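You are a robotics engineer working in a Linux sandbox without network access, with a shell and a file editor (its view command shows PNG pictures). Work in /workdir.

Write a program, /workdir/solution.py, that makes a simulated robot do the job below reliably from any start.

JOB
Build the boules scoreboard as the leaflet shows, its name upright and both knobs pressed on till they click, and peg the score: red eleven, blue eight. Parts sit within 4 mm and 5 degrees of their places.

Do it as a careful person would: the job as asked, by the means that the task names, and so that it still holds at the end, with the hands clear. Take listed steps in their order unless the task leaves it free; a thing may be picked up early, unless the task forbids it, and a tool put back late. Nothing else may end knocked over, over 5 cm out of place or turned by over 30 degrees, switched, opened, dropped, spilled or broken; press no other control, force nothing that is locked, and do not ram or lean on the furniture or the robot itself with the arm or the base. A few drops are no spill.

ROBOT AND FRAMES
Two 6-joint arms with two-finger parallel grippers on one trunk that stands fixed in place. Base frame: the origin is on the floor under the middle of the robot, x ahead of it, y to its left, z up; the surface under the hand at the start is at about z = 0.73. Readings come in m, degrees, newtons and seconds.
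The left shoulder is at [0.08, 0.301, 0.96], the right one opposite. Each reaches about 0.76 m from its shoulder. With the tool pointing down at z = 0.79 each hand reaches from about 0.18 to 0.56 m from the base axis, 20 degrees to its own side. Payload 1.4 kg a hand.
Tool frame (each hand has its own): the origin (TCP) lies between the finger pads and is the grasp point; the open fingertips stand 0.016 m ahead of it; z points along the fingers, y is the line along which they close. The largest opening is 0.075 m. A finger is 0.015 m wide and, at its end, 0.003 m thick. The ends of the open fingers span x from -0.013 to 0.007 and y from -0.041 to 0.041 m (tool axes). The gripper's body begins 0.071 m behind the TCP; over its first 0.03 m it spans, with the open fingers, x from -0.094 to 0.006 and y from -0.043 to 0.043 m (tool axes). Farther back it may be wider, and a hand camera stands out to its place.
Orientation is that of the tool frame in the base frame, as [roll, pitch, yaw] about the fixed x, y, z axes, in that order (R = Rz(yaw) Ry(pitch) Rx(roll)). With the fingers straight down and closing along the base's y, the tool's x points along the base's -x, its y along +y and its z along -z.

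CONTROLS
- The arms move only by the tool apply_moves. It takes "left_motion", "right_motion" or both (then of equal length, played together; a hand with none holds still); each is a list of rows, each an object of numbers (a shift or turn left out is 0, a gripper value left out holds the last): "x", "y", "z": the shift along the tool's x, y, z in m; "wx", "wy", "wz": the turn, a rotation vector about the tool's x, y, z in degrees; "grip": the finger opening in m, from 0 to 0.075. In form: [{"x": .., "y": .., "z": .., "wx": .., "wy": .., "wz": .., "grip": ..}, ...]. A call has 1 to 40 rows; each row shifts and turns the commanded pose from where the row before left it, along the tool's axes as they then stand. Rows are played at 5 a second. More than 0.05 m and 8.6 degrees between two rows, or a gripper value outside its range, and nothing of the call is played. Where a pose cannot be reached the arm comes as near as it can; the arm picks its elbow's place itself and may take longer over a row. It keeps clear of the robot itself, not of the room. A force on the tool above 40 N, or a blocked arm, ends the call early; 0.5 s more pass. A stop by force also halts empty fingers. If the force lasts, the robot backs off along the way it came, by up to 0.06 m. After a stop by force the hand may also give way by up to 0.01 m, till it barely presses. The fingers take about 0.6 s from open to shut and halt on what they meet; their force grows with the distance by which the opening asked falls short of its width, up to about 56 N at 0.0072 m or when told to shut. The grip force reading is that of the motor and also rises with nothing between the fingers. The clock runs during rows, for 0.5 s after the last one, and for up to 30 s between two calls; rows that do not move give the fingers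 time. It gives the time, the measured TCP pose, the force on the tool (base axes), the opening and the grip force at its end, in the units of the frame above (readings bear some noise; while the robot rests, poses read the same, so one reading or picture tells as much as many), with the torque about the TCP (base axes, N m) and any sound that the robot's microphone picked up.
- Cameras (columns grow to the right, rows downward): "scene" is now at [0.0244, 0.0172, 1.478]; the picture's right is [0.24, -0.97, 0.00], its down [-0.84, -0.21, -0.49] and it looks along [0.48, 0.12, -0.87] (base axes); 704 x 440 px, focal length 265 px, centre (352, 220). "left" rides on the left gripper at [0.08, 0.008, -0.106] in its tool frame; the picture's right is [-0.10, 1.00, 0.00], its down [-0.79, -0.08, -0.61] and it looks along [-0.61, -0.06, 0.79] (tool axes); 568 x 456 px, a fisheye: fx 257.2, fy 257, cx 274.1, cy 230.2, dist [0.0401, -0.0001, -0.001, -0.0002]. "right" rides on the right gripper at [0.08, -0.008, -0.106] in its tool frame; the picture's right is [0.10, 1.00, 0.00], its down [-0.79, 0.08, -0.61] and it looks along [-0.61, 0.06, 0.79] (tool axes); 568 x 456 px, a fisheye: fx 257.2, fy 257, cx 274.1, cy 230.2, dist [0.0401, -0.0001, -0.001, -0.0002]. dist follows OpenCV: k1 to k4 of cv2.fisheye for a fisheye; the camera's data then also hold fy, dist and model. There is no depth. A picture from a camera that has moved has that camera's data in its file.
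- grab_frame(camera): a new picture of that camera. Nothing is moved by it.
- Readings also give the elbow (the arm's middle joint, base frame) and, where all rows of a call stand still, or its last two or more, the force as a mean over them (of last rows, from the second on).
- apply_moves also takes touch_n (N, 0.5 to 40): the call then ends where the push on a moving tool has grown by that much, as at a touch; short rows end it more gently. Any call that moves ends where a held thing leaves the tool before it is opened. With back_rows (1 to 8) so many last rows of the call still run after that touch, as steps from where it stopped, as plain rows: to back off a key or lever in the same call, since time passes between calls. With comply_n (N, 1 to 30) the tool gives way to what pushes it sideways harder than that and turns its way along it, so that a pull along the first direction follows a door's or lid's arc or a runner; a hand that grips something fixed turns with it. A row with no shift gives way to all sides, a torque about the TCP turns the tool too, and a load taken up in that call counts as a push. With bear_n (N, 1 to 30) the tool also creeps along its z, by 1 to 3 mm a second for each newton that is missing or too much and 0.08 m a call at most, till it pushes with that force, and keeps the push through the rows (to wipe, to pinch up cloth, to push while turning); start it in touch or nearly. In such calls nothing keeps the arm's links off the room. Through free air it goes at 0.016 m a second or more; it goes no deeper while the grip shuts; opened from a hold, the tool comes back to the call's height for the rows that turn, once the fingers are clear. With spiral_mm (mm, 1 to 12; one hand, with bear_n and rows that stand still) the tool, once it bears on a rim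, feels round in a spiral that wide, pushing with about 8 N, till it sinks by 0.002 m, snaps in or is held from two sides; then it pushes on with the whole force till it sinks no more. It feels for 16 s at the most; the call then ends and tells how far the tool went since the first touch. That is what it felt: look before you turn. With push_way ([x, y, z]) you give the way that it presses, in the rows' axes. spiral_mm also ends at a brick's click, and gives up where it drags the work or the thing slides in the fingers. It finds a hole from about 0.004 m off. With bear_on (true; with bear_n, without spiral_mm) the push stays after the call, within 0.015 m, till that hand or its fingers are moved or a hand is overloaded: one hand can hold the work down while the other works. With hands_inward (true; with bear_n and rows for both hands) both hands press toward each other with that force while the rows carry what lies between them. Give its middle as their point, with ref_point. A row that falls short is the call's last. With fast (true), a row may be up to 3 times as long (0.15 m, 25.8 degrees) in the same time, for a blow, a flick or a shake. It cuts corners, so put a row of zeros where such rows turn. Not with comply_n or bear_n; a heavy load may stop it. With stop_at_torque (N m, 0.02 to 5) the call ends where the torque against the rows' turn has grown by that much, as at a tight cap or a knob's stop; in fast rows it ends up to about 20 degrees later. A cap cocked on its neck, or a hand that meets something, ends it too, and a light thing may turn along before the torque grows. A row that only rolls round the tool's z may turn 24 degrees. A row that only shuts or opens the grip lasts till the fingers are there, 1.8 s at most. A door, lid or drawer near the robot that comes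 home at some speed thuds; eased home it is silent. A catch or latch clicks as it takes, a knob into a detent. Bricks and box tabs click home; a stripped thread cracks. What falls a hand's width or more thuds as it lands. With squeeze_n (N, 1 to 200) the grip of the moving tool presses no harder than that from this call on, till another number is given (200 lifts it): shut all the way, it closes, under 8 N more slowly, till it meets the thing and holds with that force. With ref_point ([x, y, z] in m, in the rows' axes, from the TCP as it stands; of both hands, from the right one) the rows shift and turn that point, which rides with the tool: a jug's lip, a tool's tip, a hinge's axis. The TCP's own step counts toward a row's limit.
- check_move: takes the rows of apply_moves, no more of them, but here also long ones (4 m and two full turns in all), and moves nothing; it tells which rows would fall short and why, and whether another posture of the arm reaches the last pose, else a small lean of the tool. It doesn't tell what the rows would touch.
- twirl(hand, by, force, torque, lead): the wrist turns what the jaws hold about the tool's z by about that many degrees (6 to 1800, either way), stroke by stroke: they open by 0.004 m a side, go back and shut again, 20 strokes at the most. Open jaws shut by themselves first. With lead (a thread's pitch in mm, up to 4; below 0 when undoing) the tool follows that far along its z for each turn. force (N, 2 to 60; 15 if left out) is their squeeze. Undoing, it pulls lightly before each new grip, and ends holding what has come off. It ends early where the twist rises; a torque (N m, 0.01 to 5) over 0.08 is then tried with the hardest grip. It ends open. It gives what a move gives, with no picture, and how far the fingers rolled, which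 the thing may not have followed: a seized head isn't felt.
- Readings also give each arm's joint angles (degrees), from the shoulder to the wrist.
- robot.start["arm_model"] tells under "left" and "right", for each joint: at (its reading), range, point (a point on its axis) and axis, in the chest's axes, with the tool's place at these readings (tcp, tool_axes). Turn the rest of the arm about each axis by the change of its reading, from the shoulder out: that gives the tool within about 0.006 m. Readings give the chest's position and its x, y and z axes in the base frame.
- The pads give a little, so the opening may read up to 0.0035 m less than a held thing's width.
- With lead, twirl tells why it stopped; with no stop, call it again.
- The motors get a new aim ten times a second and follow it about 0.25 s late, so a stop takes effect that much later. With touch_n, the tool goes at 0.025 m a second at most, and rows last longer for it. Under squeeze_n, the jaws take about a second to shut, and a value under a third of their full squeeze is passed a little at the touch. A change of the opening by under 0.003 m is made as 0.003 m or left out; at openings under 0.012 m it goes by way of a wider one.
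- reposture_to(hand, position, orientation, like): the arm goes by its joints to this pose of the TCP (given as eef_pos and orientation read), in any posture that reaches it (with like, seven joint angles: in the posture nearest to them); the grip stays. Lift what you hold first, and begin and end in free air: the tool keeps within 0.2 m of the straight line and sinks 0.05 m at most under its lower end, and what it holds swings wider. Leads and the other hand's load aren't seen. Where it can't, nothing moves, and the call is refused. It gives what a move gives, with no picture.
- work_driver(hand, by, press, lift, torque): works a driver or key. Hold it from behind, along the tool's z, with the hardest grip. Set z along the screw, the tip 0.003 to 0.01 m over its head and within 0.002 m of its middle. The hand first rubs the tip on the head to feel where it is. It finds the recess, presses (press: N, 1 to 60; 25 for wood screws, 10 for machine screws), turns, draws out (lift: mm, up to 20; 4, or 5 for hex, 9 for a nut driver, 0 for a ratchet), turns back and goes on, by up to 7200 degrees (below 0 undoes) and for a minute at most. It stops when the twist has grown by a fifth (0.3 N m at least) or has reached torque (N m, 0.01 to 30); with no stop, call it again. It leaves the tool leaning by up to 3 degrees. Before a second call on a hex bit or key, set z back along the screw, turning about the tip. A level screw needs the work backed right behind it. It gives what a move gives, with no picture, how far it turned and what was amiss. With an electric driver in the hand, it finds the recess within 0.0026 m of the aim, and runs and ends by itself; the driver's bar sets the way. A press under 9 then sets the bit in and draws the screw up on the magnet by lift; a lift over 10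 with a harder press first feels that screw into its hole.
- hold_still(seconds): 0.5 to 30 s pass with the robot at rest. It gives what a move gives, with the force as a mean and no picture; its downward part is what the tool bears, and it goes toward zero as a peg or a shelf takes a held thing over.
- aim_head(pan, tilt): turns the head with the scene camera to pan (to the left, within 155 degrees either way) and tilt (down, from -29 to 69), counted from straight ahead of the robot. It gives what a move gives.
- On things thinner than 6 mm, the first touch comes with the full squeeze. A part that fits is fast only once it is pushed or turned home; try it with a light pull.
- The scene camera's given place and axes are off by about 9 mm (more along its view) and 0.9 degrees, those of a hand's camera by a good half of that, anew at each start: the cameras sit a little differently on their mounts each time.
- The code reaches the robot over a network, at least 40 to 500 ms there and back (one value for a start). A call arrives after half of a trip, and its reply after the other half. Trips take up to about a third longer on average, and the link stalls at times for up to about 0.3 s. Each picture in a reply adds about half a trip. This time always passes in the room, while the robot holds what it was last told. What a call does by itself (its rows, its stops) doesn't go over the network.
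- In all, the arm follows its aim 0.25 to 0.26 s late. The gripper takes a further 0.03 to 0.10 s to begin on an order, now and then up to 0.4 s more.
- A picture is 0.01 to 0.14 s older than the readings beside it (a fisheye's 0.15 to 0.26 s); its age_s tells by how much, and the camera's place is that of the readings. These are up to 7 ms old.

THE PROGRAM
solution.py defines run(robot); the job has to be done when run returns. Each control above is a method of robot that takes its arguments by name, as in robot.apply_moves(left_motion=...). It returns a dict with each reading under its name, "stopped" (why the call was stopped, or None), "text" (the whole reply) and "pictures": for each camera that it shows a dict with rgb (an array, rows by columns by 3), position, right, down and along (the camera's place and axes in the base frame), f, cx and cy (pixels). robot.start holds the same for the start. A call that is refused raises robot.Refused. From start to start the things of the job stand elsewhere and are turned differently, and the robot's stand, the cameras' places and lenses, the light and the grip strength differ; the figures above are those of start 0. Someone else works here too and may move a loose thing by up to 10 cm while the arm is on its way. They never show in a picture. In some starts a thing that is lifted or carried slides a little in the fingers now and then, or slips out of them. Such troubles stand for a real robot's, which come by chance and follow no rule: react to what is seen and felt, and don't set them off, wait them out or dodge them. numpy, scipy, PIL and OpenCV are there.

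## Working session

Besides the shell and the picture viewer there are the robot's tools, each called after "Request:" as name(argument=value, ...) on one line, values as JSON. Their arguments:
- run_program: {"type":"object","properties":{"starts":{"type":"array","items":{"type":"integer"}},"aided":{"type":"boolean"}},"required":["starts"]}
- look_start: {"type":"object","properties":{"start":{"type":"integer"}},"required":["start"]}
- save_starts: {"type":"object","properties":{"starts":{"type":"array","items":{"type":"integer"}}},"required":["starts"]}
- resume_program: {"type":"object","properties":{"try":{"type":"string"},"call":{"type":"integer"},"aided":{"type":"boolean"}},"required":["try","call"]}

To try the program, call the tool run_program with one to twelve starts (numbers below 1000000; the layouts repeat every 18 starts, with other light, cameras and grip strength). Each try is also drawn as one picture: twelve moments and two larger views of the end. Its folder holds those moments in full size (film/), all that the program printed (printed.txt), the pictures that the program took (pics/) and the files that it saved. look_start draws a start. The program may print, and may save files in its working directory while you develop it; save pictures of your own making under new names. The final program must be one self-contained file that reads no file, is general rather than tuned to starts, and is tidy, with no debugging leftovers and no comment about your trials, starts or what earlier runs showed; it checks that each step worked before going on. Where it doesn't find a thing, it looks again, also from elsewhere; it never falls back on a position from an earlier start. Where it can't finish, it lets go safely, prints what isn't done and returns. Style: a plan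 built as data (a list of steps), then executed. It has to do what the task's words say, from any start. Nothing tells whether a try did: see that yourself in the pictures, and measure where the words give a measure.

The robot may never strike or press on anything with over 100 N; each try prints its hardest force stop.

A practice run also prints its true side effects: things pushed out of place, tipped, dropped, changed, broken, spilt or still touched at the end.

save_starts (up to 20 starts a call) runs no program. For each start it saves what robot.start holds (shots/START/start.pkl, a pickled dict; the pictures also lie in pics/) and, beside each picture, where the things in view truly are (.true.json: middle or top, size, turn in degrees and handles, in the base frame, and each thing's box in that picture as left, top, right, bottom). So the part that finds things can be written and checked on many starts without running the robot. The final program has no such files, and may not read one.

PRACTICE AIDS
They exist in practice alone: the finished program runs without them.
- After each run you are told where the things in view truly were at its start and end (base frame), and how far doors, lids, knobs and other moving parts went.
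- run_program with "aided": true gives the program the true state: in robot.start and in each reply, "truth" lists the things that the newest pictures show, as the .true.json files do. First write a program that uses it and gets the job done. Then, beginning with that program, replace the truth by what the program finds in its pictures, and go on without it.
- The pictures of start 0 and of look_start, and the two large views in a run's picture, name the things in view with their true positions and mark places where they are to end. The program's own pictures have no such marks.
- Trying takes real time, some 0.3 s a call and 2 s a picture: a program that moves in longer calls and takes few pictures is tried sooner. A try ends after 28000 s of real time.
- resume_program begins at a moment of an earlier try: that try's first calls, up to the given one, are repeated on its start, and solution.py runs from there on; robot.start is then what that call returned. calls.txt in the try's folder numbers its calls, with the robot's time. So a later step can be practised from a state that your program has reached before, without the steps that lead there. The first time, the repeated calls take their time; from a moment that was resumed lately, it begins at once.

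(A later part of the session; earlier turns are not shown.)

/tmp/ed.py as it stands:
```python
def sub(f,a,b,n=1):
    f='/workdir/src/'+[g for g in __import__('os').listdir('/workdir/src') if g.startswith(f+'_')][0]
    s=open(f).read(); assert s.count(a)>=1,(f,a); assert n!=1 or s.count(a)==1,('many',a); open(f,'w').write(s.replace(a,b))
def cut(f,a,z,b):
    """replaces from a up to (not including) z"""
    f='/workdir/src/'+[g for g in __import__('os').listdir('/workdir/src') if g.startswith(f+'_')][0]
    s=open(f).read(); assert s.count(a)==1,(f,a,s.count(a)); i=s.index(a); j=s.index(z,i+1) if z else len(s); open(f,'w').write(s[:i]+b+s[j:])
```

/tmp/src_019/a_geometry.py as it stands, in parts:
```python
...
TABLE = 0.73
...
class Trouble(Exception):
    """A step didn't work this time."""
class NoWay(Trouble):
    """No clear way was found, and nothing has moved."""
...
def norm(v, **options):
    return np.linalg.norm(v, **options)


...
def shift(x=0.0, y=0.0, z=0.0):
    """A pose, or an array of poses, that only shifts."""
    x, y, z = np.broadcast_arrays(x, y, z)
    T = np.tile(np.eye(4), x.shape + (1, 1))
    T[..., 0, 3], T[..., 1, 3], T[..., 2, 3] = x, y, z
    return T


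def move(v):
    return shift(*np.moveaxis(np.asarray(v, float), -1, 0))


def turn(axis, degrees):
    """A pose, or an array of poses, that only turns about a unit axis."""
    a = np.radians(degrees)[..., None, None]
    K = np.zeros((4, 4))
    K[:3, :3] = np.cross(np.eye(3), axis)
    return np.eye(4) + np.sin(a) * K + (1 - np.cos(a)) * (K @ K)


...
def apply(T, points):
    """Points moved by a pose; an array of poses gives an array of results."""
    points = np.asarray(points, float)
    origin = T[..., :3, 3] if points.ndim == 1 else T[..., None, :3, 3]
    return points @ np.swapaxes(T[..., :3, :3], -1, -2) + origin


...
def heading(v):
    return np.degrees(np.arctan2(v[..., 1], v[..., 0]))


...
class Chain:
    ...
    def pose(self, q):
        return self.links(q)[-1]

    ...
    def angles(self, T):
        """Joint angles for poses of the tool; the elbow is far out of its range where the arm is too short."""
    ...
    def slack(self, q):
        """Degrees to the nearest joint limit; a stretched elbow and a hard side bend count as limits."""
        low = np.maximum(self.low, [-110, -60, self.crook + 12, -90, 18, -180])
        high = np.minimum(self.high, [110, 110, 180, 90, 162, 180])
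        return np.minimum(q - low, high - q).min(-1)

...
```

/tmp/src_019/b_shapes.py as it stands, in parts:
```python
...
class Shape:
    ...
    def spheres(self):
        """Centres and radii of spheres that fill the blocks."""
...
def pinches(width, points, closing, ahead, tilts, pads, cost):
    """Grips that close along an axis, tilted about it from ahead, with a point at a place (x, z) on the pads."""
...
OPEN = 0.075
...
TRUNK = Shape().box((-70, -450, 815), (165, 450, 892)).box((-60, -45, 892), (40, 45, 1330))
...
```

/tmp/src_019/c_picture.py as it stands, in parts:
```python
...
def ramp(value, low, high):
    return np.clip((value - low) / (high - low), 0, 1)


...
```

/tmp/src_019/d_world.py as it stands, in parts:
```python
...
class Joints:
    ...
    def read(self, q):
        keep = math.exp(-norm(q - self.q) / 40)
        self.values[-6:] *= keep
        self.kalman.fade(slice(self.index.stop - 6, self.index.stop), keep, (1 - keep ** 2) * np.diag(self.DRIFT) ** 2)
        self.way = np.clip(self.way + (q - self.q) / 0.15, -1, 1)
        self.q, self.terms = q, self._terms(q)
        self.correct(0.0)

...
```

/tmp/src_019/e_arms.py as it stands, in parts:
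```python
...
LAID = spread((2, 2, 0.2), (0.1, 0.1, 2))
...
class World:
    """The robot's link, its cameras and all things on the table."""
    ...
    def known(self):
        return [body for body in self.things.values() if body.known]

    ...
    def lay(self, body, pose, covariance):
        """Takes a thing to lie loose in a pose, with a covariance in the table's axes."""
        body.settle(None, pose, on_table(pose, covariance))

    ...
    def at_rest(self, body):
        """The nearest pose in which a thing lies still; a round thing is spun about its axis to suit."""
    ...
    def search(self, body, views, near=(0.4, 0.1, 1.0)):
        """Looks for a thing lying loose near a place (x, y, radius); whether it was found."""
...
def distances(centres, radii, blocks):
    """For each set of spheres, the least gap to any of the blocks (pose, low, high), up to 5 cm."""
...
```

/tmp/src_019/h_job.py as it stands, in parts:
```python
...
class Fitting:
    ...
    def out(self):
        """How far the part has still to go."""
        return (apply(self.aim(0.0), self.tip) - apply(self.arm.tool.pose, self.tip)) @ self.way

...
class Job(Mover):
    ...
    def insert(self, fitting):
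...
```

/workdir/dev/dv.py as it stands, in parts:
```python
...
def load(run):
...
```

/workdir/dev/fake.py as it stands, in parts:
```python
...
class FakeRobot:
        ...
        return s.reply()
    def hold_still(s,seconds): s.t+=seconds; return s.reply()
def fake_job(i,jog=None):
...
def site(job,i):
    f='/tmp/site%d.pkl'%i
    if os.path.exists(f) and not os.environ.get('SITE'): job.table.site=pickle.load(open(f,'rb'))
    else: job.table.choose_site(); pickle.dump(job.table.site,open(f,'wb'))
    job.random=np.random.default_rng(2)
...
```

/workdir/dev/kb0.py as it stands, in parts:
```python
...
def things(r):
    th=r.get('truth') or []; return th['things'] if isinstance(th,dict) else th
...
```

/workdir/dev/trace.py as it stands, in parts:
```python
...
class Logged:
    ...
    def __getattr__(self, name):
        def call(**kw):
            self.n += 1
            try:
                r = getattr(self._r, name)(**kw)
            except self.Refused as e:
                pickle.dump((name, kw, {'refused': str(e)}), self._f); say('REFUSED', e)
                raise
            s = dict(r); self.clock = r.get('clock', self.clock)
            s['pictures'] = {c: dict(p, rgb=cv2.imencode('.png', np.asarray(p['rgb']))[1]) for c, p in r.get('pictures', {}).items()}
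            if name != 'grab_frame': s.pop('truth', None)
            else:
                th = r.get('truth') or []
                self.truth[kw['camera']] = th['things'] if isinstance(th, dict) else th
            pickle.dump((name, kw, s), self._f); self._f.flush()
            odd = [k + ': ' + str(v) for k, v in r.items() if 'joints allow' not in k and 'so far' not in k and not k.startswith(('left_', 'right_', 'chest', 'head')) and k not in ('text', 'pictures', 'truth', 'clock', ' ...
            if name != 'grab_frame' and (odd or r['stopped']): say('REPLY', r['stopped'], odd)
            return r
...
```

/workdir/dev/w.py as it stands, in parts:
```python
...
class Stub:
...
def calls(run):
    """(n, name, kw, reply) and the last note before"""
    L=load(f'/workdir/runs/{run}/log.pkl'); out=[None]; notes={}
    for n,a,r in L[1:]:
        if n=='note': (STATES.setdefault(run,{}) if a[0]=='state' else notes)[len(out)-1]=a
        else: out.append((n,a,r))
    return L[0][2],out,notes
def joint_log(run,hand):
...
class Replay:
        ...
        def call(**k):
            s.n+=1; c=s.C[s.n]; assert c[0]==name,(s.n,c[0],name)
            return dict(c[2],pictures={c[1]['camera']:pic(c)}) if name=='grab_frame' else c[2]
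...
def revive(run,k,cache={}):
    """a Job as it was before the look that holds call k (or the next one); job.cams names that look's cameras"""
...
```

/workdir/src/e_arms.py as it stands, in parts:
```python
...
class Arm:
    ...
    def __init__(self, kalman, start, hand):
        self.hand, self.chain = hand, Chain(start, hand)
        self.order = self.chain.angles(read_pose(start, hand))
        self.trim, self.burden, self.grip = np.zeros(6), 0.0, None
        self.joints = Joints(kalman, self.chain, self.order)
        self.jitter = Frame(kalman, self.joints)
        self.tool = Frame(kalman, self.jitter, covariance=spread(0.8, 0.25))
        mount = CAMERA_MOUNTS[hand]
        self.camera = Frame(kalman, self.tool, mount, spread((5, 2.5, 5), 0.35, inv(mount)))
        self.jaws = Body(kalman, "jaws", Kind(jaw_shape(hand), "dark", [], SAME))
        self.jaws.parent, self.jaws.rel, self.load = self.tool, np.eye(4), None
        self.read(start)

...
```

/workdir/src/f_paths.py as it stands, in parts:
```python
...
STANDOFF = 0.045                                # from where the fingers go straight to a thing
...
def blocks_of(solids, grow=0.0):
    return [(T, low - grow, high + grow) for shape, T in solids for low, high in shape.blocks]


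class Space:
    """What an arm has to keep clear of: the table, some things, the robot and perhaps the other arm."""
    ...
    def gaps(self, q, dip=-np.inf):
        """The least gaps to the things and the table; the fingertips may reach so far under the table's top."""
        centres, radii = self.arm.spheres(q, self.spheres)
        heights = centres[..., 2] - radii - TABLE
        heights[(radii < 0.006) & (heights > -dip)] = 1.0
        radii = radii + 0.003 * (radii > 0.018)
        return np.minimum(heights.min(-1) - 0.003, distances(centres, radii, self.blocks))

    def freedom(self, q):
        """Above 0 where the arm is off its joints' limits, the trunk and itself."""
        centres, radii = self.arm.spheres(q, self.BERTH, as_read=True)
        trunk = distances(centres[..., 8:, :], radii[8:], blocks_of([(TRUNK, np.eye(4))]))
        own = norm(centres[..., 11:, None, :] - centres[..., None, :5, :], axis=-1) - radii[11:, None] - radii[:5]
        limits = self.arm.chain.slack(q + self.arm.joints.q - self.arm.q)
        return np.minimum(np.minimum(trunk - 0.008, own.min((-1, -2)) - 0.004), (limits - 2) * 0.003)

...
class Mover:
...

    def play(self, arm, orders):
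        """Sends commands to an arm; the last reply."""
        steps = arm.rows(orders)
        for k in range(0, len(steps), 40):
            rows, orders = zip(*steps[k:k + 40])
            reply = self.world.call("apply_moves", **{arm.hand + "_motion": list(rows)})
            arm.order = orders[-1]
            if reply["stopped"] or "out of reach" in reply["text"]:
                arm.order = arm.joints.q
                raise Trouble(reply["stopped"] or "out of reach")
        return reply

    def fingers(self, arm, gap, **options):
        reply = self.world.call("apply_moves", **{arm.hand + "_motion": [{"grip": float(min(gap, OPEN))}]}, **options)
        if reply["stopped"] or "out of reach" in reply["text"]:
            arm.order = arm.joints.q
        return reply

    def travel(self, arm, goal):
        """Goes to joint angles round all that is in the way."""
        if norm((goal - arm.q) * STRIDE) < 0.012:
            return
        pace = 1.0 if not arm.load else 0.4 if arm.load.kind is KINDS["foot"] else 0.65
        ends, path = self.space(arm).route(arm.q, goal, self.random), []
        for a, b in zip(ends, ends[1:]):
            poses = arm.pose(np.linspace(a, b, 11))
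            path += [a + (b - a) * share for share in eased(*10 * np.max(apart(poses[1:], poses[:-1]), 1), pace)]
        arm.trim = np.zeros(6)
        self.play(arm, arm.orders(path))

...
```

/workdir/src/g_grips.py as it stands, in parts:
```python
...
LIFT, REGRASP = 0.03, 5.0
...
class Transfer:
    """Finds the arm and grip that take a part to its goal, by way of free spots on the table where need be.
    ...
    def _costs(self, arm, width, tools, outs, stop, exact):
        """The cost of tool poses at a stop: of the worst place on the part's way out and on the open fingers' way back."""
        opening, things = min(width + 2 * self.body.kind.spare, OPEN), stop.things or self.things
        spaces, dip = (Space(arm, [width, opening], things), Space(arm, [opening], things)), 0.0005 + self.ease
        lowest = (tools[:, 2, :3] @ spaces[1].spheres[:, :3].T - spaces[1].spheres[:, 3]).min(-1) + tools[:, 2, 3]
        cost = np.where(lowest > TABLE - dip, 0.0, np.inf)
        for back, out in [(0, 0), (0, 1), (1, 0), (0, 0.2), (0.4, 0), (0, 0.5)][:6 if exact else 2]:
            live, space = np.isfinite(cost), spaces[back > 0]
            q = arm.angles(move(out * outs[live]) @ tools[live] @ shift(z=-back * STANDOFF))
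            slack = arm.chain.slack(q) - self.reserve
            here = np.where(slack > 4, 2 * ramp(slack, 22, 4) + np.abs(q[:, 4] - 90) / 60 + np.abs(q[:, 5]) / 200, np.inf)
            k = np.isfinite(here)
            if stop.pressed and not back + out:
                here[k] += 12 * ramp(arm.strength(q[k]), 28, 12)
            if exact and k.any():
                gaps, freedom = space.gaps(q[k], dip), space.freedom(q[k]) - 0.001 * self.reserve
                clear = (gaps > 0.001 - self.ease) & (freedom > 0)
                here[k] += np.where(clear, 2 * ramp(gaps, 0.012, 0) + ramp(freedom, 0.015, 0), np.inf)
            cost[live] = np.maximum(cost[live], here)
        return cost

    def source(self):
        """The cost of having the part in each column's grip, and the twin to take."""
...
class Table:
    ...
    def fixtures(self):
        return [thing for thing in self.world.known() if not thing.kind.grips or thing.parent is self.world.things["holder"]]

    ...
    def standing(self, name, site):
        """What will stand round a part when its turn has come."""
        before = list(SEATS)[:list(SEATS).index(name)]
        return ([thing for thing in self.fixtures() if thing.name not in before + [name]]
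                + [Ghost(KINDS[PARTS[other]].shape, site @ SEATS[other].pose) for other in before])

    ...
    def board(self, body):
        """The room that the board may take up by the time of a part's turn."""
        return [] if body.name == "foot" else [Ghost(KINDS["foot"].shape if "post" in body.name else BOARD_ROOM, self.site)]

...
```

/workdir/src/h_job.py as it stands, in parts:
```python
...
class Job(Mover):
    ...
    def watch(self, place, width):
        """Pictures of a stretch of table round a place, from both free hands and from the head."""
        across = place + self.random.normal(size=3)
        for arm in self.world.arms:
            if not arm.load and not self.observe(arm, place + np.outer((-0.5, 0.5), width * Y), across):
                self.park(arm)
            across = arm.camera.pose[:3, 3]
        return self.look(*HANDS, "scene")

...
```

```bash
cd /workdir/dev; cat > /tmp/t3.py <<'EOF'
import sys; sys.path.insert(0,'/workdir/dev')
from w import *
np.set_printoptions(precision=2,suppress=True,linewidth=200)
run='019_start76'
st,C,N=calls(run)
print(C[381][2]['text'])
ch,J=joint_log(run,'left')
for k in [369,371,375,376,377,380,381,382,383,385,386,388,389,392,393,394,397,398,399,400,488,489,492,548,551,552,554,556,558,560,563,564,565,593,594,597]:
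    if k in J: j=J[k]; print(k,j['rows'],'q',j['q'],'order-q',j['order']-j['q'], 'oor' if 'out of reach' in C[k][2]['text'] else '')
EOF
python /tmp/t3.py; grep -l "out of reach" ../runs/*/trace.txt
```

```text
clock: 1038.5
left_eef_pos: [0.2363, -0.1808, 0.7625]
left_orientation: [178.7, 12.1, 103.2]
left_force: [3.9, -0.2, 3.3]
left_moment: [-0.07, 0.18, -0.06]
left_finger_gap: 0.047
left_gripper_force: 0.1
left_joint angles: [70.4, 65.4, 0.0, 52.9, 49.5, 89.9, -6.3]
left_elbow: [0.1469, 0.0549, 1.0699]
left hand out of reach, approached as far as the arm can: row 3 (row 3: the arm would meet the robot's body; short by 0.005 m and 1.0 degrees)
right_eef_pos: [0.1057, -0.5037, 0.9893]
right_orientation: [179.9, 9.3, 99.3]
right_force: [0.3, -1.2, 0.0]
right_moment: [-0.02, 0.0, -0.01]
right_finger_gap: 0.0442
right_gripper_force: 0.1
right_joint angles: [-77.7, -12.7, 0.0, 112.8, 70.7, 90.4, 3.0]
right_elbow: [0.0519, -0.263, 1.2181]
left joints allow a turn about the tool's z of: [10.0, -10.0]
chest position: [0.0, -0.0001, 0.9601]
chest axes: [[1.0, 0.0, 0.0], [0.0, 1.0, 0.0], [0.0, 0.0, 1.0]]
head pan, tilt: [13.9, 61.2]
369 0 q [-66.41 -15.94 115.37  78.66  93.06   9.6 ] order-q [-0.06  0.08  0.16 -0.38  0.03 -0.18] 
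371 40 q [58.83 36.6  53.03 84.18 89.43 -9.81] order-q [ 0.31  0.68 -0.64 -0.13  0.1  -0.12] 
375 18 q [70.24 63.27 54.08 49.57 90.04 -6.3 ] order-q [ 0.34 -0.02  0.49  0.09 -0.75  0.01] 
376 16 q [70.26 63.59 54.49 49.23 90.15 -6.48] order-q [ 0.54 -0.32  0.47  0.56 -1.27  0.18] 
377 16 q [70.22 63.56 54.54 49.7  90.07 -6.63] order-q [ 0.73 -0.47  0.47  0.33 -1.58  0.27] 
380 17 q [70.3  65.14 52.93 49.21 89.38 -6.74] order-q [ 0.82 -0.22  0.48  0.44 -1.3   0.51] 
381 16 q [70.37 65.33 53.03 49.46 89.95 -6.28] order-q [ 1.02 -0.38  0.45  0.34 -1.98  0.33] oor
382 1 q [70.36 65.32 53.13 49.39 89.85 -6.3 ] order-q [ 1.04 -0.37  0.36  0.41 -1.87  0.34] 
383 2 q [70.36 65.47 52.86 49.62 89.86 -6.3 ] order-q [ 1.34 -6.33  4.56  1.62 -2.98  0.54] oor
385 2 q [70.36 65.4  53.01 49.53 89.86 -6.29] order-q [  1.6  -11.6    7.06   3.82  -3.99   0.71] oor
386 40 q [70.37 65.38 53.18 49.39 89.88 -6.2 ] order-q [-71.28 -49.19  12.09  22.68  -2.92   4.68] oor
388 40 q [ 60.28  65.41  55.46  64.95  70.17 103.1 ] order-q [-78.12 -49.83  12.95  21.62  -7.54  -1.73] 
389 1 q [ 60.28  65.47  55.38  65.    70.18 102.99] order-q [-78.11 -49.88  13.09  21.53  -7.6   -1.37] 
392 20 q [ 60.75  67.99  54.23  63.25  70.66 104.33] order-q [-77.22 -51.98  15.98  19.73  -7.04  -1.2 ] 
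393 21 q [ 60.25  67.84  53.07  63.02  70.99 103.86] order-q [-77.68 -51.19  14.    20.46  -7.28  -1.36] 
394 19 q [ 59.49  67.87  52.43  62.87  71.15 103.57] order-q [-78.02 -50.9   13.38  20.92  -7.64  -1.66] 
397 19 q [ 60.86  66.8   55.78  60.45  70.81 102.48] order-q [-77.35 -51.87  14.46  20.18  -7.12  -0.74] 
398 17 q [ 61.25  66.01  57.23  59.1   70.78 102.48] order-q [-77.27 -51.39  13.14  21.1   -6.92  -0.49] 
399 17 q [ 61.12  65.94  56.95  59.27  70.92 102.52] order-q [-77.35 -51.2   13.13  21.13  -7.06  -0.57] 
400 4 q [ 61.66  68.    56.62  57.11  70.91 103.55] order-q [-76.44 -52.99  17.94  18.01  -6.7    0.24] 
488 40 q [ 46.13  25.69  76.29  16.89  90.97 -15.99] order-q [ -96.12   -6.68 -398.77   54.83  -23.59    5.33] 
489 14 q [50.91 65.43 70.57 -3.67 98.03  0.21] order-q [-79.89 -54.24  20.59  18.62  -8.91   6.55] 
492 24 q [51.03 70.05 63.16 -1.22 97.56  0.69] order-q [-80.01 -55.62  24.18  16.38  -8.93   6.09] 
548 0 q [-7.15 58.17 78.53 72.72 49.47 55.73] order-q [-93.57 -14.77  -9.97  49.44  -1.9  -33.99] 
551 40 q [36.31 11.05 86.33 35.7  98.85 38.65] order-q [-110.23    4.68 -424.71   60.52  -36.75   -9.  ] 
552 23 q [ 58.67  30.89 122.76  -7.33 121.69  29.11] order-q [-74.04 -59.2    3.66  46.61  -4.75   3.43] oor
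554 2 q [ 58.7   30.93 122.71  -7.25 121.79  29.17] order-q [-70.83 -61.08  11.41  42.83  -2.32   3.41] oor
556 2 q [ 58.67  31.03 122.9   -7.6  121.76  28.98] order-q [-72.87 -58.65  13.11  43.64  -6.7    1.72] oor
558 2 q [ 58.7   31.03 122.99  -7.77 121.82  28.96] order-q [-69.62 -60.43  20.2   40.58  -4.55   2.1 ] oor
560 16 q [45.55 67.44 50.68 75.09 90.51 24.39] order-q [-77.63 -51.35  47.85   0.14  -3.81  -8.09] 
563 20 q [45.92 68.87 50.82 72.81 90.38 24.51] order-q [-77.74 -52.26  49.04  -0.57  -3.69  -7.96] 
564 20 q [45.47 67.94 49.35 72.84 90.4  25.13] order-q [-78.08 -51.92  47.23   0.36  -4.15  -8.19] 
565 17 q [44.95 67.9  48.06 73.07 90.36 25.28] order-q [-78.44 -51.91  47.34   0.33  -4.29  -8.41] 
593 40 q [-25.65  42.72  99.02  58.46  71.42   7.46] order-q [-95.67  -1.9  -22.43  36.49   6.45 -25.35] 
594 19 q [-37.79  51.57  94.77  64.89  61.75  50.23] order-q [-93.21   3.77 -30.9   41.75  10.74 -21.32] 
597 20 q [-36.67  52.77  96.55  61.76  61.52  51.31] order-q [-93.25   0.54 -26.77  40.16  10.88 -22.49] 
../runs/016_start21/trace.txt
../runs/016_start22/trace.txt
../runs/016_start23/trace.txt
../runs/016_start26/trace.txt
../runs/016_start29/trace.txt
../runs/017_start36/trace.txt
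../runs/017_start40/trace.txt
../runs/017_start42/trace.txt
../runs/018_start37/trace.txt
../runs/019_start76/trace.txt
```

```bash
cd /workdir/dev; grep -h "REPLY.*out of reach" ../runs/01[789]*/trace.txt | sed 's/.*row [0-9]*: //; s/; short.*//' | sort | uniq -c; grep -l check_move *.py ../runs/*/calls.txt 2>/dev/null | head; cat > /tmp/t3.py <<'EOF'
import sys; sys.path.insert(0,'/workdir/dev')
from w import *
np.set_printoptions(precision=1,suppress=True,linewidth=200)
import re
for run in sorted(os.path.basename(os.path.dirname(f)) for f in glob.glob('/workdir/runs/01[789]*/trace.txt') if 'out of reach' in open(f).read()):
    st,C,N=calls(run); track=World.track; World.track=lambda s,v:None; w=World(Stub(st))
    for k,c in enumerate(C):
        if c and c[0]=='apply_moves' and 'out of reach' in c[2].get('text',''):
            arm=[a for a in w.arms if a.hand+'_motion' in c[1]][0]; arm.read(c[2]); q=arm.q
            centres,radii=arm.spheres(q,Space.BERTH,as_read=True)
            tr=np.array([distances(centres[i:i+1],radii[i:i+1],blocks_of([(TRUNK,np.eye(4))])) for i in range(len(radii))])
            own=(norm(centres[11:,None]-centres[None,:5],axis=-1)-radii[11:,None]-radii[:5])
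            print(run,k,arm.hand,q,'trunk upper',tr[2:8].min().round(3),'rest',tr[8:].min().round(3),8+tr[8:].argmin(),'own',own.min().round(3),re.search(r'row \d+: (.*?);',c[2]['text']).group(1))
EOF
python /tmp/t3.py; sed -n '/^class Chain/,$p' ../src/a_geometry.py
```

```text
      9 the arm would meet the robot's body
selfmap.py
sm.py
017_start42 346 right [  61.4   67.8   52.7   73.8   49.7 -108.4] trunk upper 0.05 rest 0.011 29 own 0.202 the arm would meet the robot's body
019_start76 381 left [70.4 65.3 53.  49.5 89.9 -6.3] trunk upper 0.05 rest 0.016 25 own 0.196 the arm would meet the robot's body
019_start76 383 left [70.4 65.5 52.9 49.6 89.9 -6.3] trunk upper 0.05 rest 0.016 25 own 0.196 the arm would meet the robot's body
019_start76 385 left [70.4 65.4 53.  49.5 89.9 -6.3] trunk upper 0.05 rest 0.016 25 own 0.196 the arm would meet the robot's body
019_start76 386 left [70.4 65.4 53.2 49.4 89.9 -6.2] trunk upper 0.05 rest 0.016 25 own 0.196 the arm would meet the robot's body
019_start76 552 left [ 58.7  30.9 122.8  -7.3 121.7  29.1] trunk upper 0.05 rest 0.009 42 own 0.201 the arm would meet the robot's body
019_start76 554 left [ 58.7  30.9 122.7  -7.3 121.8  29.2] trunk upper 0.05 rest 0.009 42 own 0.201 the arm would meet the robot's body
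019_start76 556 left [ 58.7  31.  122.9  -7.6 121.8  29. ] trunk upper 0.05 rest 0.009 42 own 0.201 the arm would meet the robot's body
019_start76 558 left [ 58.7  31.  123.   -7.8 121.8  29. ] trunk upper 0.05 rest 0.009 42 own 0.201 the arm would meet the robot's body
class Chain:
    """An arm's joints in closed form: a yaw, three pitches, a side bend and a roll."""
    JOINTS = [0, 1, 3, 4, 5, 6]
    LEVEL = np.array([0.0, 0.0, 90.0, 0.0, 90.0, 0.0])
    AHEAD = frame([-Z, Y, X])

    def __init__(self, start, hand):
        model = start["arm_model"][hand]
        self.low, self.high = np.array(model["range"])[self.JOINTS].T
        chest = frame(start["chest axes"], start["chest position"])
        T, points = chest, []
        for joint, level in zip(self.JOINTS, self.LEVEL):
            point = np.array(model["point"][joint])
            points.append(apply(T, point))
            T = T @ move(point) @ turn(unit(model["axis"][joint]), level - model["at"][joint]) @ move(-point)
        wrist = np.array([points[4][0], points[0][1], points[5][2]])
        self.side = math.copysign(1, model["axis"][0][2])
        self.base = np.array([points[0][0], points[0][1], points[1][2]])
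        self.stub = points[1][0] - points[0][0]
        self.upper = points[2][2] - points[1][2]
        self.fore = norm(points[3] - points[2])
        self.crook = math.degrees(math.asin((points[3][2] - points[2][2]) / self.fore))
        self.neck = wrist[0] - points[3][0]
        self.tool = self.AHEAD[:3, :3].T @ (apply(T, model["tcp"]) - wrist)

    def links(self, q):
        """Frames at the shoulder, elbow, forearm's end and wrist, and the tool's pose."""
        q = np.moveaxis(np.asarray(q, float) - self.LEVEL, -1, 0)
        shoulder = move(self.base) @ turn(Z, self.side * q[0]) @ shift(self.stub) @ turn(Y, q[1])
        elbow = shoulder @ shift(z=self.upper) @ turn(Y, q[2] - self.crook)
        end = elbow @ shift(self.fore) @ turn(Y, q[3] + self.crook)
        wrist = end @ shift(self.neck) @ turn(Z, -self.side * q[4])
        return shoulder, elbow, end, wrist, wrist @ turn(X, self.side * q[5]) @ self.AHEAD @ move(self.tool)

    def pose(self, q):
        return self.links(q)[-1]

    def jacobian(self, q):
        """The tool's shift and turn (radians) for one degree at each joint."""
        shoulder, elbow, end, wrist, tool = self.links(q)
        axes = np.array([self.side * Z, shoulder[:3, 1], elbow[:3, 1], end[:3, 1],
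                         -self.side * wrist[:3, 2], self.side * wrist[:3, 0]])
        points = np.array([self.base] + [T[:3, 3] for T in (shoulder, elbow, end, wrist, wrist)])
        return np.radians(np.vstack([np.cross(axes, tool[:3, 3] - points).T, axes.T]))

    def angles(self, T):
        """Joint angles for poses of the tool; the elbow is far out of its range where the arm is too short."""
        wrist = apply(T, -self.tool) - self.base
        yaw = heading(wrist)
        M = turn(Z, -yaw) @ T @ inv(self.AHEAD)
        pitch = np.arctan2(-M[..., 2, 0], M[..., 0, 0])
        bend = np.degrees(np.arcsin(np.clip(M[..., 1, 0], -1, 1)))
        roll = np.degrees(np.arctan2(-M[..., 1, 2], M[..., 1, 1]))
        out = np.hypot(wrist[..., 0], wrist[..., 1]) - self.stub - self.neck * np.cos(pitch)
        up = wrist[..., 2] + self.neck * np.sin(pitch)
        c = (out ** 2 + up ** 2 - self.upper ** 2 - self.fore ** 2) / (2 * self.upper * self.fore)
        fold = np.arccos(np.clip(c, -1, 1))
        shoulder = np.degrees(np.arctan2(out, up) - np.arctan2(self.fore * np.sin(fold), self.upper + self.fore * np.cos(fold)))
        elbow = np.degrees(fold) + self.crook
        return np.stack([self.side * yaw, shoulder, np.where(c < 1, elbow, -300 * c),
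                         wrap(np.degrees(pitch) - shoulder - elbow + 90), 90 - self.side * bend, self.side * roll], -1)

    def slack(self, q):
        """Degrees to the nearest joint limit; a stretched elbow and a hard side bend count as limits."""
        low = np.maximum(self.low, [-110, -60, self.crook + 12, -90, 18, -180])
        high = np.minimum(self.high, [110, 110, 180, 90, 162, 180])
        return np.minimum(q - low, high - q).min(-1)

    def can_follow(self, path):
        """Whether a path of joint angles keeps within the joints' ranges, and has no jumps."""
        within = (path > self.low - 1) & (path < self.high + 1) & (path[:, 2:3] > self.crook + 3)
        return within.all() and (np.abs(np.diff(path, axis=0)) < 20).all()
```

```bash
cd /workdir/dev; cat selfmap.py; sed -n 1,25p sm.py; ls ../runs | head -3; ls /tmp/*.pkl | grep -iv "hb_\|site" | head
```

```text
def run(robot):
    r = Logged(robot); rng = np.random.default_rng(int(abs(robot.start['left_eef_pos'][0])*1e4))
    ch = {h: Chain(robot.start, h) for h in HANDS}
    def rows(h, q0, q1, n):
        P = ch[h].pose(np.linspace(q0, q1, n+1)); out = []
        for a, b in zip(P, P[1:]):
            e = untwist(inv(a)@b); out.append(dict(zip(('x','y','z','wx','wy','wz'), map(float, np.r_[e[:3], np.degrees(e[3:])]))))
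        return out
    def polar(h, o, rad, z, lean, roll=0, yaw=0):
        c = ch[h]; return c.angles(shift(*c.base[:2]) @ turn(Z, -c.side*o) @ shift(rad, 0, z) @ hand_axes(yaw, lean, roll))
    q = {h: ch[h].angles(read_pose(robot.start, h)) for h in HANDS}
    for goal in ({h: polar(h, -ch[h].side*heading(ch[h].pose(q[h])[:3,3]-ch[h].base), 0.22, 0.99, 10) for h in HANDS}, {'left': polar('left', 0, 0.3, 1.02, 30), 'right': polar('right', 80, 0.2, 0.99, 10)}):
        r.apply_moves(**{h+'_motion': rows(h, q[h], goal[h], 25) for h in HANDS}); q = goal
    n = 0
    while n < 350:
        g = polar('left', rng.uniform(-95, 100), rng.uniform(0.12, 0.48), rng.uniform(0.75, 1.1), rng.uniform(-45, 100), rng.uniform(-115, 115), rng.normal()*25)
        if ch['left'].slack(g) < 2: continue
        n += 1
        a = r.check_move(left_motion=rows('left', q['left'], g, 30))
        r.note('path', q['left'], g)
        if n < 12: print(a)
from w import *
import re, collections
def data():
    ok=[];bad=[];why=collections.Counter()
    for i in (1,2,3):
        L=load(f'/workdir/runs/008_start{i}/log.pkl'); ch=Chain(L[0][2],'left')
        for (n,a,r),(n2,a2,_) in zip(L,L[1:]):
            if n=='check_move':
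                Q=np.linspace(a2[1],a2[2],31)[1:]; m=re.search(r'\(row (\d+): ([^;]*);',r['text'])
                k=int(m.group(1))-1 if m else 30
                ok+=list(Q[:k])
                if m: bad.append((Q[k],m.group(2))); why[m.group(2)]+=1
    return L[0][2],np.array(ok),bad,why
if __name__=='__main__':
    st,ok,bad,why=data(); print(why,len(ok))
    w=World(Stub(st)); arm=w.arms[0]
    H=hand_spheres(0.075)
    for reason in why:
        Q=np.array([q for q,y in bad if y==reason]); print(reason)
        c,r=arm.spheres(Q,H); c-=arm.joints.values[:3]
        d=distances(c[:,6:],r[6:],[(np.eye(4),*b) for b in TRUNK.blocks[:1]])
        dd=(norm(c[:,11:,None]-c[:,None,:6],axis=-1)-r[11:,None]-r[:6]).min((1,2))
        for q,a,b,cc in list(zip(Q,d,dd,c))[:45]:
            T=arm.chain.pose(q); print(q.round(0),T[:3,3].round(3),'plat %.0f upper %.0f'%(a*1e3,b*1e3))
014_start12
014_start2
015_start18
/tmp/fr.pkl
/tmp/held_016_start18.pkl
/tmp/held_016_start19.pkl
/tmp/held_016_start21.pkl
/tmp/held_016_start22.pkl
/tmp/held_016_start23.pkl
/tmp/held_016_start25.pkl
/tmp/held_016_start26.pkl
/tmp/held_016_start29.pkl
/tmp/held_016_start33.pkl
```

```bash
cd /workdir; cat > solution.py <<'EOF'
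import time
def run(robot):
    for rows in ([{"x": 0.01}] * 3, [{"z": 0.04}] * 4 + [{"x": 0.04}] * 8, [{"x": -0.04}] * 20):
        t = time.time(); r = robot.check_move(left_motion=rows); print(time.time() - t, {k: v for k, v in r.items() if k != 'truth'})
    t = time.time(); r = robot.check_move(left_motion=[{"x": 0.002 * (-1) ** k} for k in range(40)]); print(time.time() - t, r["text"])
    print(robot.hold_still(seconds=0.5)["clock"])
EOF
```

```text
(no output)
```

Request:
run_program(starts=[0], aided=true)

```text
start 0: the program ran to its end; ended at 1 s after 5 calls; force stops 0; side effects: none; picture: runs/020_start0/film.png
truly, at the start (base frame, m): scoreboard foot middle [0.452, 0.267, 0.745], turned 91.0 degrees; red score post middle [0.372, 0.524, 0.739], turned -99.0 degrees; score peg middle [0.278, 0.112, 0.737], turned -126.0 degrees; blue score post middle [0.426, 0.436, 0.739], turned -96.0 degrees; score peg middle [0.31, -0.054, 0.737], turned -114.0 degrees; slate middle [0.571, 0.006, 0.816], turned -54.0 degrees; chalk stick middle [0.622, -0.064, 0.766], turned -54.0 degrees; jack ball middle [0.654, -0.108, 0.767], turned -54.0 degrees; name bar middle [0.305, 0.24, 0.742], turned -72.0 degrees; ball knob middle [0.431, 0.071, 0.747], turned 139.0 degrees; ball knob middle [0.357, 0.089, 0.747], turned 139.0 degrees; scoreboard leaflet middle [0.672, 0.378, 0.863], turned -86.0 degrees
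truly, at the end (base frame, m): scoreboard foot middle [0.452, 0.267, 0.745], turned 91.0 degrees; red score post middle [0.372, 0.524, 0.739], turned -99.0 degrees; score peg middle [0.278, 0.112, 0.737], turned -126.0 degrees; blue score post middle [0.426, 0.436, 0.739], turned -96.0 degrees; score peg middle [0.31, -0.054, 0.737], turned -114.0 degrees; slate middle [0.571, 0.006, 0.816], turned -54.0 degrees; chalk stick middle [0.622, -0.064, 0.766], turned -54.0 degrees; jack ball middle [0.654, -0.108, 0.767], turned -54.0 degrees; name bar middle [0.305, 0.24, 0.742], turned -72.0 degrees; ball knob middle [0.431, 0.071, 0.747], turned 139.0 degrees; ball knob middle [0.357, 0.089, 0.747], turned 139.0 degrees; scoreboard leaflet middle [0.672, 0.378, 0.863], turned -86.0 degrees
0.11431431770324707 {'stopped': None, 'text': 'every row is in reach', 'every row is in reach': '', 'pictures': {}}
0.1311507225036621 {'stopped': None, 'text': "left hand would fall short: row 8, 9, 10, 11, 12 (row 8: the arm would meet the robot's body; short by 0.006 m and 0.0 degrees; no clear posture reaches the last pose from here)", 'left hand would fall short': "row 8, 9, 10, 11, 12 (row 8: the arm would meet the robot's body; short by 0.006 m and 0.0 degrees; no clear posture reaches the last pose from here)", 'pictures': {}}
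0.15228033065795898 {'stopped': None, 'text': 'left hand would fall short: row 3, 4, 5, 6, 7, 8, 9, 10, 11, 12, 13, 14, 15, 16, 17, 18, 19, 20 (row 3: joint 4 at its end (1 is at the shoulder); short by 0.01 m and 0.0 degrees; no clear posture reaches the last pose from here)', 'left hand would fall short': 'row 3, 4, 5, 6, 7, 8, 9, 10, 11, 12, 13, 14, 15, 16, 17, 18, 19, 20 (row 3: joint 4 at its end (1 is at the shoulder); short by 0.01 m and 0.0 degrees; no clear posture reaches the last pose from here)', 'pictures': {}}
0.10317254066467285 every row is in reach
1.3
```

```bash
cd /workdir; cat > /tmp/e1.py <<'EOF'
exec(open('/tmp/ed.py').read())
cut('f','''    def play(self, arm, orders):''','''    def travel(self''','''    def play(self, arm, orders):
        """Sends commands to an arm; the last reply. Where the robot would be in its own way, the arm keeps farther off from then on."""
        steps = arm.rows(orders)
        for k in range(0, len(steps), 40):
            rows, orders = zip(*steps[k:k + 40])
            motion = {arm.hand + "_motion": list(rows)}
            if "fall short" in self.world.robot.check_move(**motion)["text"]:
                arm.wariness += 0.005
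                raise NoWay("the robot is in its own way")
            reply = self.world.call("apply_moves", **motion)
            arm.order = arm.joints.q if reply["stopped"] else orders[-1]
            if reply["stopped"]:
                raise Trouble(reply["stopped"])
        return reply

    def fingers(self, arm, gap, **options):
        reply = self.world.call("apply_moves", **{arm.hand + "_motion": [{"grip": float(min(gap, OPEN))}]}, **options)
        if reply["stopped"]:
            arm.order = arm.joints.q
        return reply

''')
sub('f','''np.minimum(trunk - 0.008, own.min((-1, -2)) - 0.004), (limits - 2) * 0.003)''','''np.minimum(trunk - 0.008, own.min((-1, -2)) - 0.004) - self.arm.wariness, (limits - 2) * 0.003)''')
sub('e','''        self.trim, self.burden, self.grip = np.zeros(6), 0.0, None
''','''        self.trim, self.burden, self.grip, self.wariness = np.zeros(6), 0.0, None, 0.0
''')
sub('g','''2 * ramp(gaps, 0.012, 0) + ramp(freedom, 0.015, 0)''','''2 * ramp(gaps, 0.012, 0) + 3 * ramp(freedom, 0.015, 0)''')
sub('h','''        for arm in self.world.arms:
            if arm.load and not arm.load.name == name == "slate":
''','''        for arm in self.world.arms:
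            arm.wariness *= bool(body.failures)
            if arm.load and not arm.load.name == name == "slate":
''')
s=open('/workdir/dev/trace.py').read()
s=s.replace("if 'joints allow' not in k and","if 'joints allow' not in k and 'every row' not in k and")
open('/workdir/dev/trace.py','w').write(s)
s=open('/workdir/dev/fake.py').read()
s=s.replace("    def hold_still(s,seconds)","    def check_move(s,**k): return {'text':''}\n    def hold_still(s,seconds)")
open('/workdir/dev/fake.py','w').write(s)
EOF
python /tmp/e1.py; cd dev; cat > /tmp/t3.py <<'EOF'
import sys; sys.path.insert(0,'/workdir/dev')
from w import *
np.set_printoptions(precision=3,suppress=True,linewidth=200)
for k in (25,80,170,530):
    job=revive('019_start80',k); w=job.world; t=job.table; b=w.things['second peg']
    if b.parent is None: w.lay(b,w.at_rest(b),LAID)
    def n(things): 
        s=Transfer(w.arms,b,things).source()[0]; return np.isfinite(s.reshape(2,-1)).sum(1), s.min().round(1)
    print(k,b.centre,heading(b.pose[:2,2]),'site',t.site[:2,3],heading(t.site[:2,0]),'fix',n(t.fixtures()),'room',n(t.fixtures()+t.board(b)),'standing',n(t.standing(b.name,t.site)),'now',n(w.known()))
EOF
python /tmp/t3.py
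```

```text
25 [ 0.195 -0.06   0.737] 33.283291528961826 site [0.4  0.05] -110.0 fix (array([2, 0]), np.float64(7.5)) room (array([0, 0]), np.float64(inf)) standing (array([0, 0]), np.float64(inf)) now (array([0, 0]), np.float64(inf))
80 [ 0.194 -0.062  0.737] 32.594411385383395 site [0.4  0.05] -110.0 fix (array([1, 0]), np.float64(7.5)) room (array([0, 0]), np.float64(inf)) standing (array([0, 0]), np.float64(inf)) now (array([0, 0]), np.float64(inf))
170 [ 0.194 -0.062  0.737] 32.39531767161931 site [0.383 0.059] -109.12317504094722 fix (array([0, 0]), np.float64(inf)) room (array([0, 0]), np.float64(inf)) standing (array([0, 0]), np.float64(inf)) now (array([0, 0]), np.float64(inf))
530 [ 0.194 -0.062  0.737] 32.92908833236457 site [0.38 0.06] -109.72953400628889 fix (array([0, 0]), np.float64(inf)) room (array([0, 0]), np.float64(inf)) standing (array([0, 0]), np.float64(inf)) now (array([0, 0]), np.float64(inf))
```

```bash
cd /workdir/dev; cat > /tmp/t3.py <<'EOF'
import sys; sys.path.insert(0,'/workdir/dev')
from w import *
np.set_printoptions(precision=2,suppress=True,linewidth=220)
job=revive('019_start80',530); w=job.world; b=w.things['second peg']
print([ (a.hand,a.chain.low,a.chain.high) for a in w.arms])
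c=apply(b.pose,(0,0,-0.009)); rng=np.random.default_rng(0)
for arm in w.arms:
    print(arm.hand,'true-read',(arm.q-arm.joints.q))
    n=200000; yaw=rng.uniform(-180,180,n); ty=rng.uniform(-70,70,n); tx=rng.uniform(-25,25,n)
    T=move(c)@turn(Z,yaw)@turn(X,180)@turn(X,tx)@turn(Y,ty)@shift(z=-0.010)
    q=arm.angles(T); k=arm.chain.slack(q)>4; T,q,yaw,ty,tx=T[k],q[k],yaw[k],ty[k],tx[k]
    sp=Space(arm,[0.03],job.table.fixtures()); f=sp.freedom(q); g=sp.gaps(q,0.003)
    qb=arm.angles(T@shift(z=-STANDOFF)); fb=sp.freedom(qb); qu=arm.angles(shift(z=LIFT)@T); fu=sp.freedom(qu)
    for lo in range(-180,180,15):
        k=(yaw>lo)&(yaw<lo+15)&(g>0)
        if k.any():
            m=np.minimum(f,np.minimum(fb,fu))[k]; j=m.argmax(); j0=f[k].argmax()
            if f[k].max()>-0.01: print(' closing heading %4.0f (peg %.0f) best %.0f mm ty %.0f tx %.0f | at grip only %.0f ty %.0f tx %.0f'%((lo+7.5+90)%180,heading(b.pose[:2,2]),m[j]*1e3,ty[k][j],tx[k][j],f[k][j0]*1e3,ty[k][j0],tx[k][j0]),q[k][j].round())
EOF
python /tmp/t3.py
```

```text
[('left', array([-148.,  -88.,    2.,  -88.,    2., -118.]), array([173., 118., 175.,  88., 178., 118.])), ('right', array([-148.,  -88.,    2.,  -88.,    2., -118.]), array([173., 118., 175.,  88., 178., 118.]))]
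left true-read [-0.46 -0.36  0.12  4.54  0.71  0.41]
 closing heading   98 (peg 33) best 10 mm ty 43 tx 2 | at grip only 10 ty 43 tx 2 [53. 73. 61. 73. 56. 44.]
 closing heading  112 (peg 33) best 18 mm ty 39 tx -18 | at grip only 18 ty 39 tx -18 [51. 65. 78. 63. 55. 78.]
 closing heading  128 (peg 33) best 23 mm ty 39 tx -17 | at grip only 23 ty 39 tx -17 [50. 56. 95. 44. 51. 92.]
 closing heading  142 (peg 33) best 19 mm ty 38 tx -15 | at grip only 25 ty 37 tx -18 [ 49.  53. 101.  37.  50.  96.]
 closing heading  112 (peg 33) best -8 mm ty -49 tx 3 | at grip only -6 ty -49 tx 3 [  57.   55.   86.   59.   44. -112.]
 closing heading    8 (peg 33) best -17 mm ty 1 tx 21 | at grip only -9 ty 19 tx 15 [ 64.  54.  82.  49.  70. -13.]
 closing heading   22 (peg 33) best -3 mm ty 21 tx 17 | at grip only 6 ty 20 tx 18 [64. 73. 50. 78. 72. -3.]
 closing heading   38 (peg 33) best 2 mm ty 26 tx 18 | at grip only 8 ty 24 tx 17 [61. 74. 51. 77. 67.  7.]
 closing heading   52 (peg 33) best -0 mm ty 31 tx 16 | at grip only 10 ty 35 tx 17 [58. 73. 54. 76. 63. 17.]
 closing heading   68 (peg 33) best 7 mm ty 35 tx 17 | at grip only 15 ty 39 tx 17 [56. 74. 55. 76. 59. 19.]
 closing heading   82 (peg 33) best 9 mm ty 39 tx 17 | at grip only 10 ty 43 tx -1 [54. 73. 61. 71. 55. 26.]
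right true-read [-0.1  -0.2   0.19  5.76 -1.27 -0.07]
 closing heading   98 (peg 33) best 1 mm ty 40 tx -12 | at grip only 1 ty 40 tx -12 [43. 57. 99. 56. 62. 18.]
 closing heading  112 (peg 33) best 8 mm ty 40 tx -14 | at grip only 8 ty 40 tx -14 [47. 60. 91. 64. 67.  7.]
 closing heading  128 (peg 33) best 13 mm ty 38 tx -16 | at grip only 13 ty 38 tx -16 [53. 63. 85. 70. 72. -3.]
 closing heading  142 (peg 33) best 14 mm ty 38 tx -16 | at grip only 16 ty 39 tx -15 [55. 63. 84. 71. 75. -6.]
 closing heading  158 (peg 33) best 8 mm ty 38 tx -14 | at grip only 13 ty 38 tx -14 [ 59.  65.  80.  74.  80. -10.]
 closing heading  172 (peg 33) best -11 mm ty 36 tx -14 | at grip only -2 ty 39 tx -14 [ 64.  64.  81.  73.  85. -17.]
 closing heading    8 (peg 33) best -6 mm ty 39 tx 14 | at grip only -0 ty 27 tx 16 [ 30.  36. 152.  -7.  49. 110.]
 closing heading   22 (peg 33) best 10 mm ty 38 tx 16 | at grip only 17 ty 38 tx 16 [ 30.  41. 137.  18.  51.  91.]
 closing heading   38 (peg 33) best 14 mm ty 38 tx 16 | at grip only 16 ty 39 tx 15 [ 32.  43. 130.  27.  54.  83.]
 closing heading   52 (peg 33) best 14 mm ty 39 tx 16 | at grip only 14 ty 39 tx 16 [ 33.  48. 121.  39.  57.  72.]
 closing heading   68 (peg 33) best 7 mm ty 40 tx 15 | at grip only 7 ty 40 tx 15 [ 37.  52. 110.  50.  62.  60.]
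 closing heading   82 (peg 33) best 2 mm ty 43 tx 0 | at grip only 2 ty 43 tx 0 [ 41.  57. 101.  57.  62.  34.]
```

```bash
cd /workdir/dev; cat > /tmp/t3.py <<'EOF'
import sys; sys.path.insert(0,'/workdir/dev')
from w import *
np.set_printoptions(precision=1,suppress=True,linewidth=220)
job=revive('019_start80',530); w=job.world; b=w.things['second peg']; t=job.table
base=list(b.kind.grips); P=w.at_rest(b)
for label,extra in (('now',[]),('a',pinches(14,[(0,0,-9)],X,Z,[45,50,55,125,130,135],[(-2,11)],lambda p,t:3)),('b',pinches(14,[(0,0,-9)],X,Z,[45,50,55,125,130,135],[(-2,11),(-3,12.5)],lambda p,t:3)),
    ('c',pinches(14,[(0,0,-9)],X,Z,[45,50,55,125,130,135],[(-2,11),(-3,12.5)],lambda p,t:3)+pinches(33.5,[(0,0,-.75)],Z,Y,[-40,-35,35,40],[(-2,10)],lambda p,t:3))):
    b.kind.grips=base+extra; out=[]
    for yaw in range(0,360,30):
        b.rel=move(P[:3,3])@turn(Z,yaw)@move(-P[:3,3])@P
        s=Transfer(w.arms,b,t.fixtures()).source()[0]; out.append('%d/%d'%tuple(np.isfinite(s.reshape(2,-1)).sum(1)))
    b.rel=P
    s=Transfer(w.arms,b,w.known()).source()[0]
    print(label,out,'with all',np.isfinite(s.reshape(2,-1)).sum(1),s.min())
EOF
python /tmp/t3.py
```

```text
now ['0/0', '0/0', '0/0', '0/0', '0/6', '6/8', '10/0', '0/0', '0/0', '0/0', '0/0', '4/0'] with all [0 0] inf
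a ['0/0', '0/0', '0/0', '0/0', '0/7', '8/9', '12/0', '0/0', '0/0', '0/0', '0/0', '5/0'] with all [0 0] inf
b ['2/2', '0/1', '0/0', '0/2', '0/9', '10/11', '14/2', '0/0', '0/0', '0/2', '0/1', '6/0'] with all [0 0] inf
c ['2/2', '0/1', '2/2', '2/2', '0/9', '10/11', '14/2', '0/0', '2/2', '2/2', '0/1', '6/0'] with all [0 0] inf
```

```bash
cd /workdir/dev; cat > /tmp/t3.py <<'EOF'
import sys; sys.path.insert(0,'/workdir/dev')
from w import *
np.set_printoptions(precision=0,suppress=True,linewidth=220)
job=revive('019_start80',530); w=job.world; b=w.things['second peg']; t=job.table
P=w.at_rest(b)
for arm in w.arms:
  sp=Space(arm,[0.014,0.03],t.fixtures())
  for pad in [(-2,11),(-3,12.5)]:
    for tilt in (120,125,130,135):
      for spin in (0,7.5,15,22.5):
        best=None
        for g in pinches(14,[(0,0,-9)],X,Z,[tilt],[pad],lambda p,t:3):
          for tw in turn(Z,[spin,-spin,180+spin,180-spin]):
            T=P@tw@g.pose
            if T[2,2]>0: continue
            c=apply(T,sp.spheres[:,:3])[:,2]-sp.spheres[:,3]-TABLE
            q=arm.angles(np.array([T,shift(z=LIFT)@T,T@shift(z=-STANDOFF)]))
            r=(sp.freedom(q).min(),sp.freedom(q)*1e3,arm.chain.slack(q),c[sp.spheres[:,3]<0.006].min()*1e3,c[sp.spheres[:,3]>0.018].min()*1e3)
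            if best is None or r[0]>best[0]: best=r
        if best[0]>-0.003: print(arm.hand,pad,tilt,spin,'free',best[1],'slack',best[2],'tips %.1f palm %.1f'%best[3:])
EOF
python /tmp/t3.py
```

```text
left (-2, 11) 120 22.5 free [ 6. 13. 36.] slack [23. 20. 13.] tips -3.7 palm 17.4
left (-2, 11) 125 15 free [ 7. 18. 39.] slack [34. 31. 25.] tips -1.8 palm 12.8
left (-2, 11) 125 22.5 free [17. 23. 39.] slack [24. 20. 14.] tips -3.7 palm 8.4
left (-2, 11) 130 7.5 free [ 7. 19. 42.] slack [33. 33. 34.] tips 0.3 palm 6.8
left (-2, 11) 130 15 free [18. 26. 42.] slack [34. 31. 25.] tips -1.8 palm 3.2
left (-2, 11) 130 22.5 free [28. 28. 42.] slack [24. 20. 14.] tips -3.7 palm -0.9
left (-2, 11) 135 0 free [ 7. 18. 41.] slack [28. 28. 29.] tips 2.5 palm -0.2
left (-2, 11) 135 7.5 free [18. 27. 42.] slack [29. 29. 30.] tips 0.4 palm -3.3
left (-2, 11) 135 15 free [29. 33. 42.] slack [30. 30. 24.] tips -1.7 palm -6.7
left (-2, 11) 135 22.5 free [39. 29. 42.] slack [24. 20. 13.] tips -3.7 palm -10.3
left (-3, 12.5) 120 22.5 free [ 6. 14. 35.] slack [23. 19. 13.] tips -2.1 palm 19.0
left (-3, 12.5) 125 15 free [ 7. 19. 38.] slack [34. 31. 25.] tips -0.1 palm 14.6
left (-3, 12.5) 125 22.5 free [18. 24. 38.] slack [23. 20. 13.] tips -2.1 palm 10.1
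left (-3, 12.5) 130 7.5 free [ 8. 21. 42.] slack [33. 33. 34.] tips 2.1 palm 8.6
left (-3, 12.5) 130 15 free [18. 27. 41.] slack [34. 31. 24.] tips -0.0 palm 4.9
left (-3, 12.5) 130 22.5 free [29. 27. 42.] slack [24. 20. 13.] tips -2.0 palm 0.8
left (-3, 12.5) 135 0 free [ 7. 20. 42.] slack [28. 28. 29.] tips 4.2 palm 1.6
left (-3, 12.5) 135 7.5 free [18. 28. 42.] slack [29. 29. 30.] tips 2.1 palm -1.6
left (-3, 12.5) 135 15 free [29. 31. 42.] slack [30. 30. 23.] tips 0.0 palm -5.0
left (-3, 12.5) 135 22.5 free [40. 28. 42.] slack [23. 20. 13.] tips -2.0 palm -8.7
right (-2, 11) 120 22.5 free [ 1.  2. 29.] slack [35. 31. 25.] tips -3.7 palm 17.4
right (-2, 11) 125 15 free [ 1.  3. 30.] slack [28. 23. 18.] tips -1.8 palm 12.8
right (-2, 11) 125 22.5 free [12. 12. 42.] slack [28. 24. 18.] tips -3.7 palm 8.4
right (-2, 11) 130 7.5 free [-0.  3. 29.] slack [20. 16.  9.] tips 0.3 palm 6.8
right (-2, 11) 130 15 free [11. 12. 41.] slack [21. 17. 11.] tips -1.8 palm 3.2
right (-2, 11) 130 22.5 free [22. 22. 42.] slack [21. 18. 11.] tips -3.7 palm -0.9
right (-2, 11) 135 0 free [-1.  1. 13.] slack [11.  8.  0.] tips 2.5 palm -0.2
right (-2, 11) 135 7.5 free [10. 12. 19.] slack [13. 10.  2.] tips 0.4 palm -3.3
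right (-2, 11) 135 15 free [21. 22. 22.] slack [14. 11.  4.] tips -1.7 palm -6.7
right (-2, 11) 135 22.5 free [32. 32. 23.] slack [14. 11.  4.] tips -3.7 palm -10.3
right (-3, 12.5) 120 22.5 free [ 1.  2. 30.] slack [35. 31. 25.] tips -2.1 palm 19.0
right (-3, 12.5) 125 15 free [ 1.  4. 31.] slack [27. 23. 17.] tips -0.1 palm 14.6
right (-3, 12.5) 125 22.5 free [12. 13. 42.] slack [28. 24. 18.] tips -2.1 palm 10.1
right (-3, 12.5) 130 7.5 free [ 0.  4. 30.] slack [19. 16.  9.] tips 2.1 palm 8.6
right (-3, 12.5) 130 15 free [11. 13. 42.] slack [21. 17. 10.] tips -0.0 palm 4.9
right (-3, 12.5) 130 22.5 free [22. 23. 42.] slack [21. 17. 11.] tips -2.0 palm 0.8
right (-3, 12.5) 135 0 free [-1.  2. 12.] slack [11.  8.  0.] tips 4.2 palm 1.6
right (-3, 12.5) 135 7.5 free [10. 13. 18.] slack [13. 10.  2.] tips 2.1 palm -1.6
right (-3, 12.5) 135 15 free [21. 23. 21.] slack [14. 11.  3.] tips 0.0 palm -5.0
right (-3, 12.5) 135 22.5 free [32. 33. 22.] slack [14. 11.  4.] tips -2.0 palm -8.7
```

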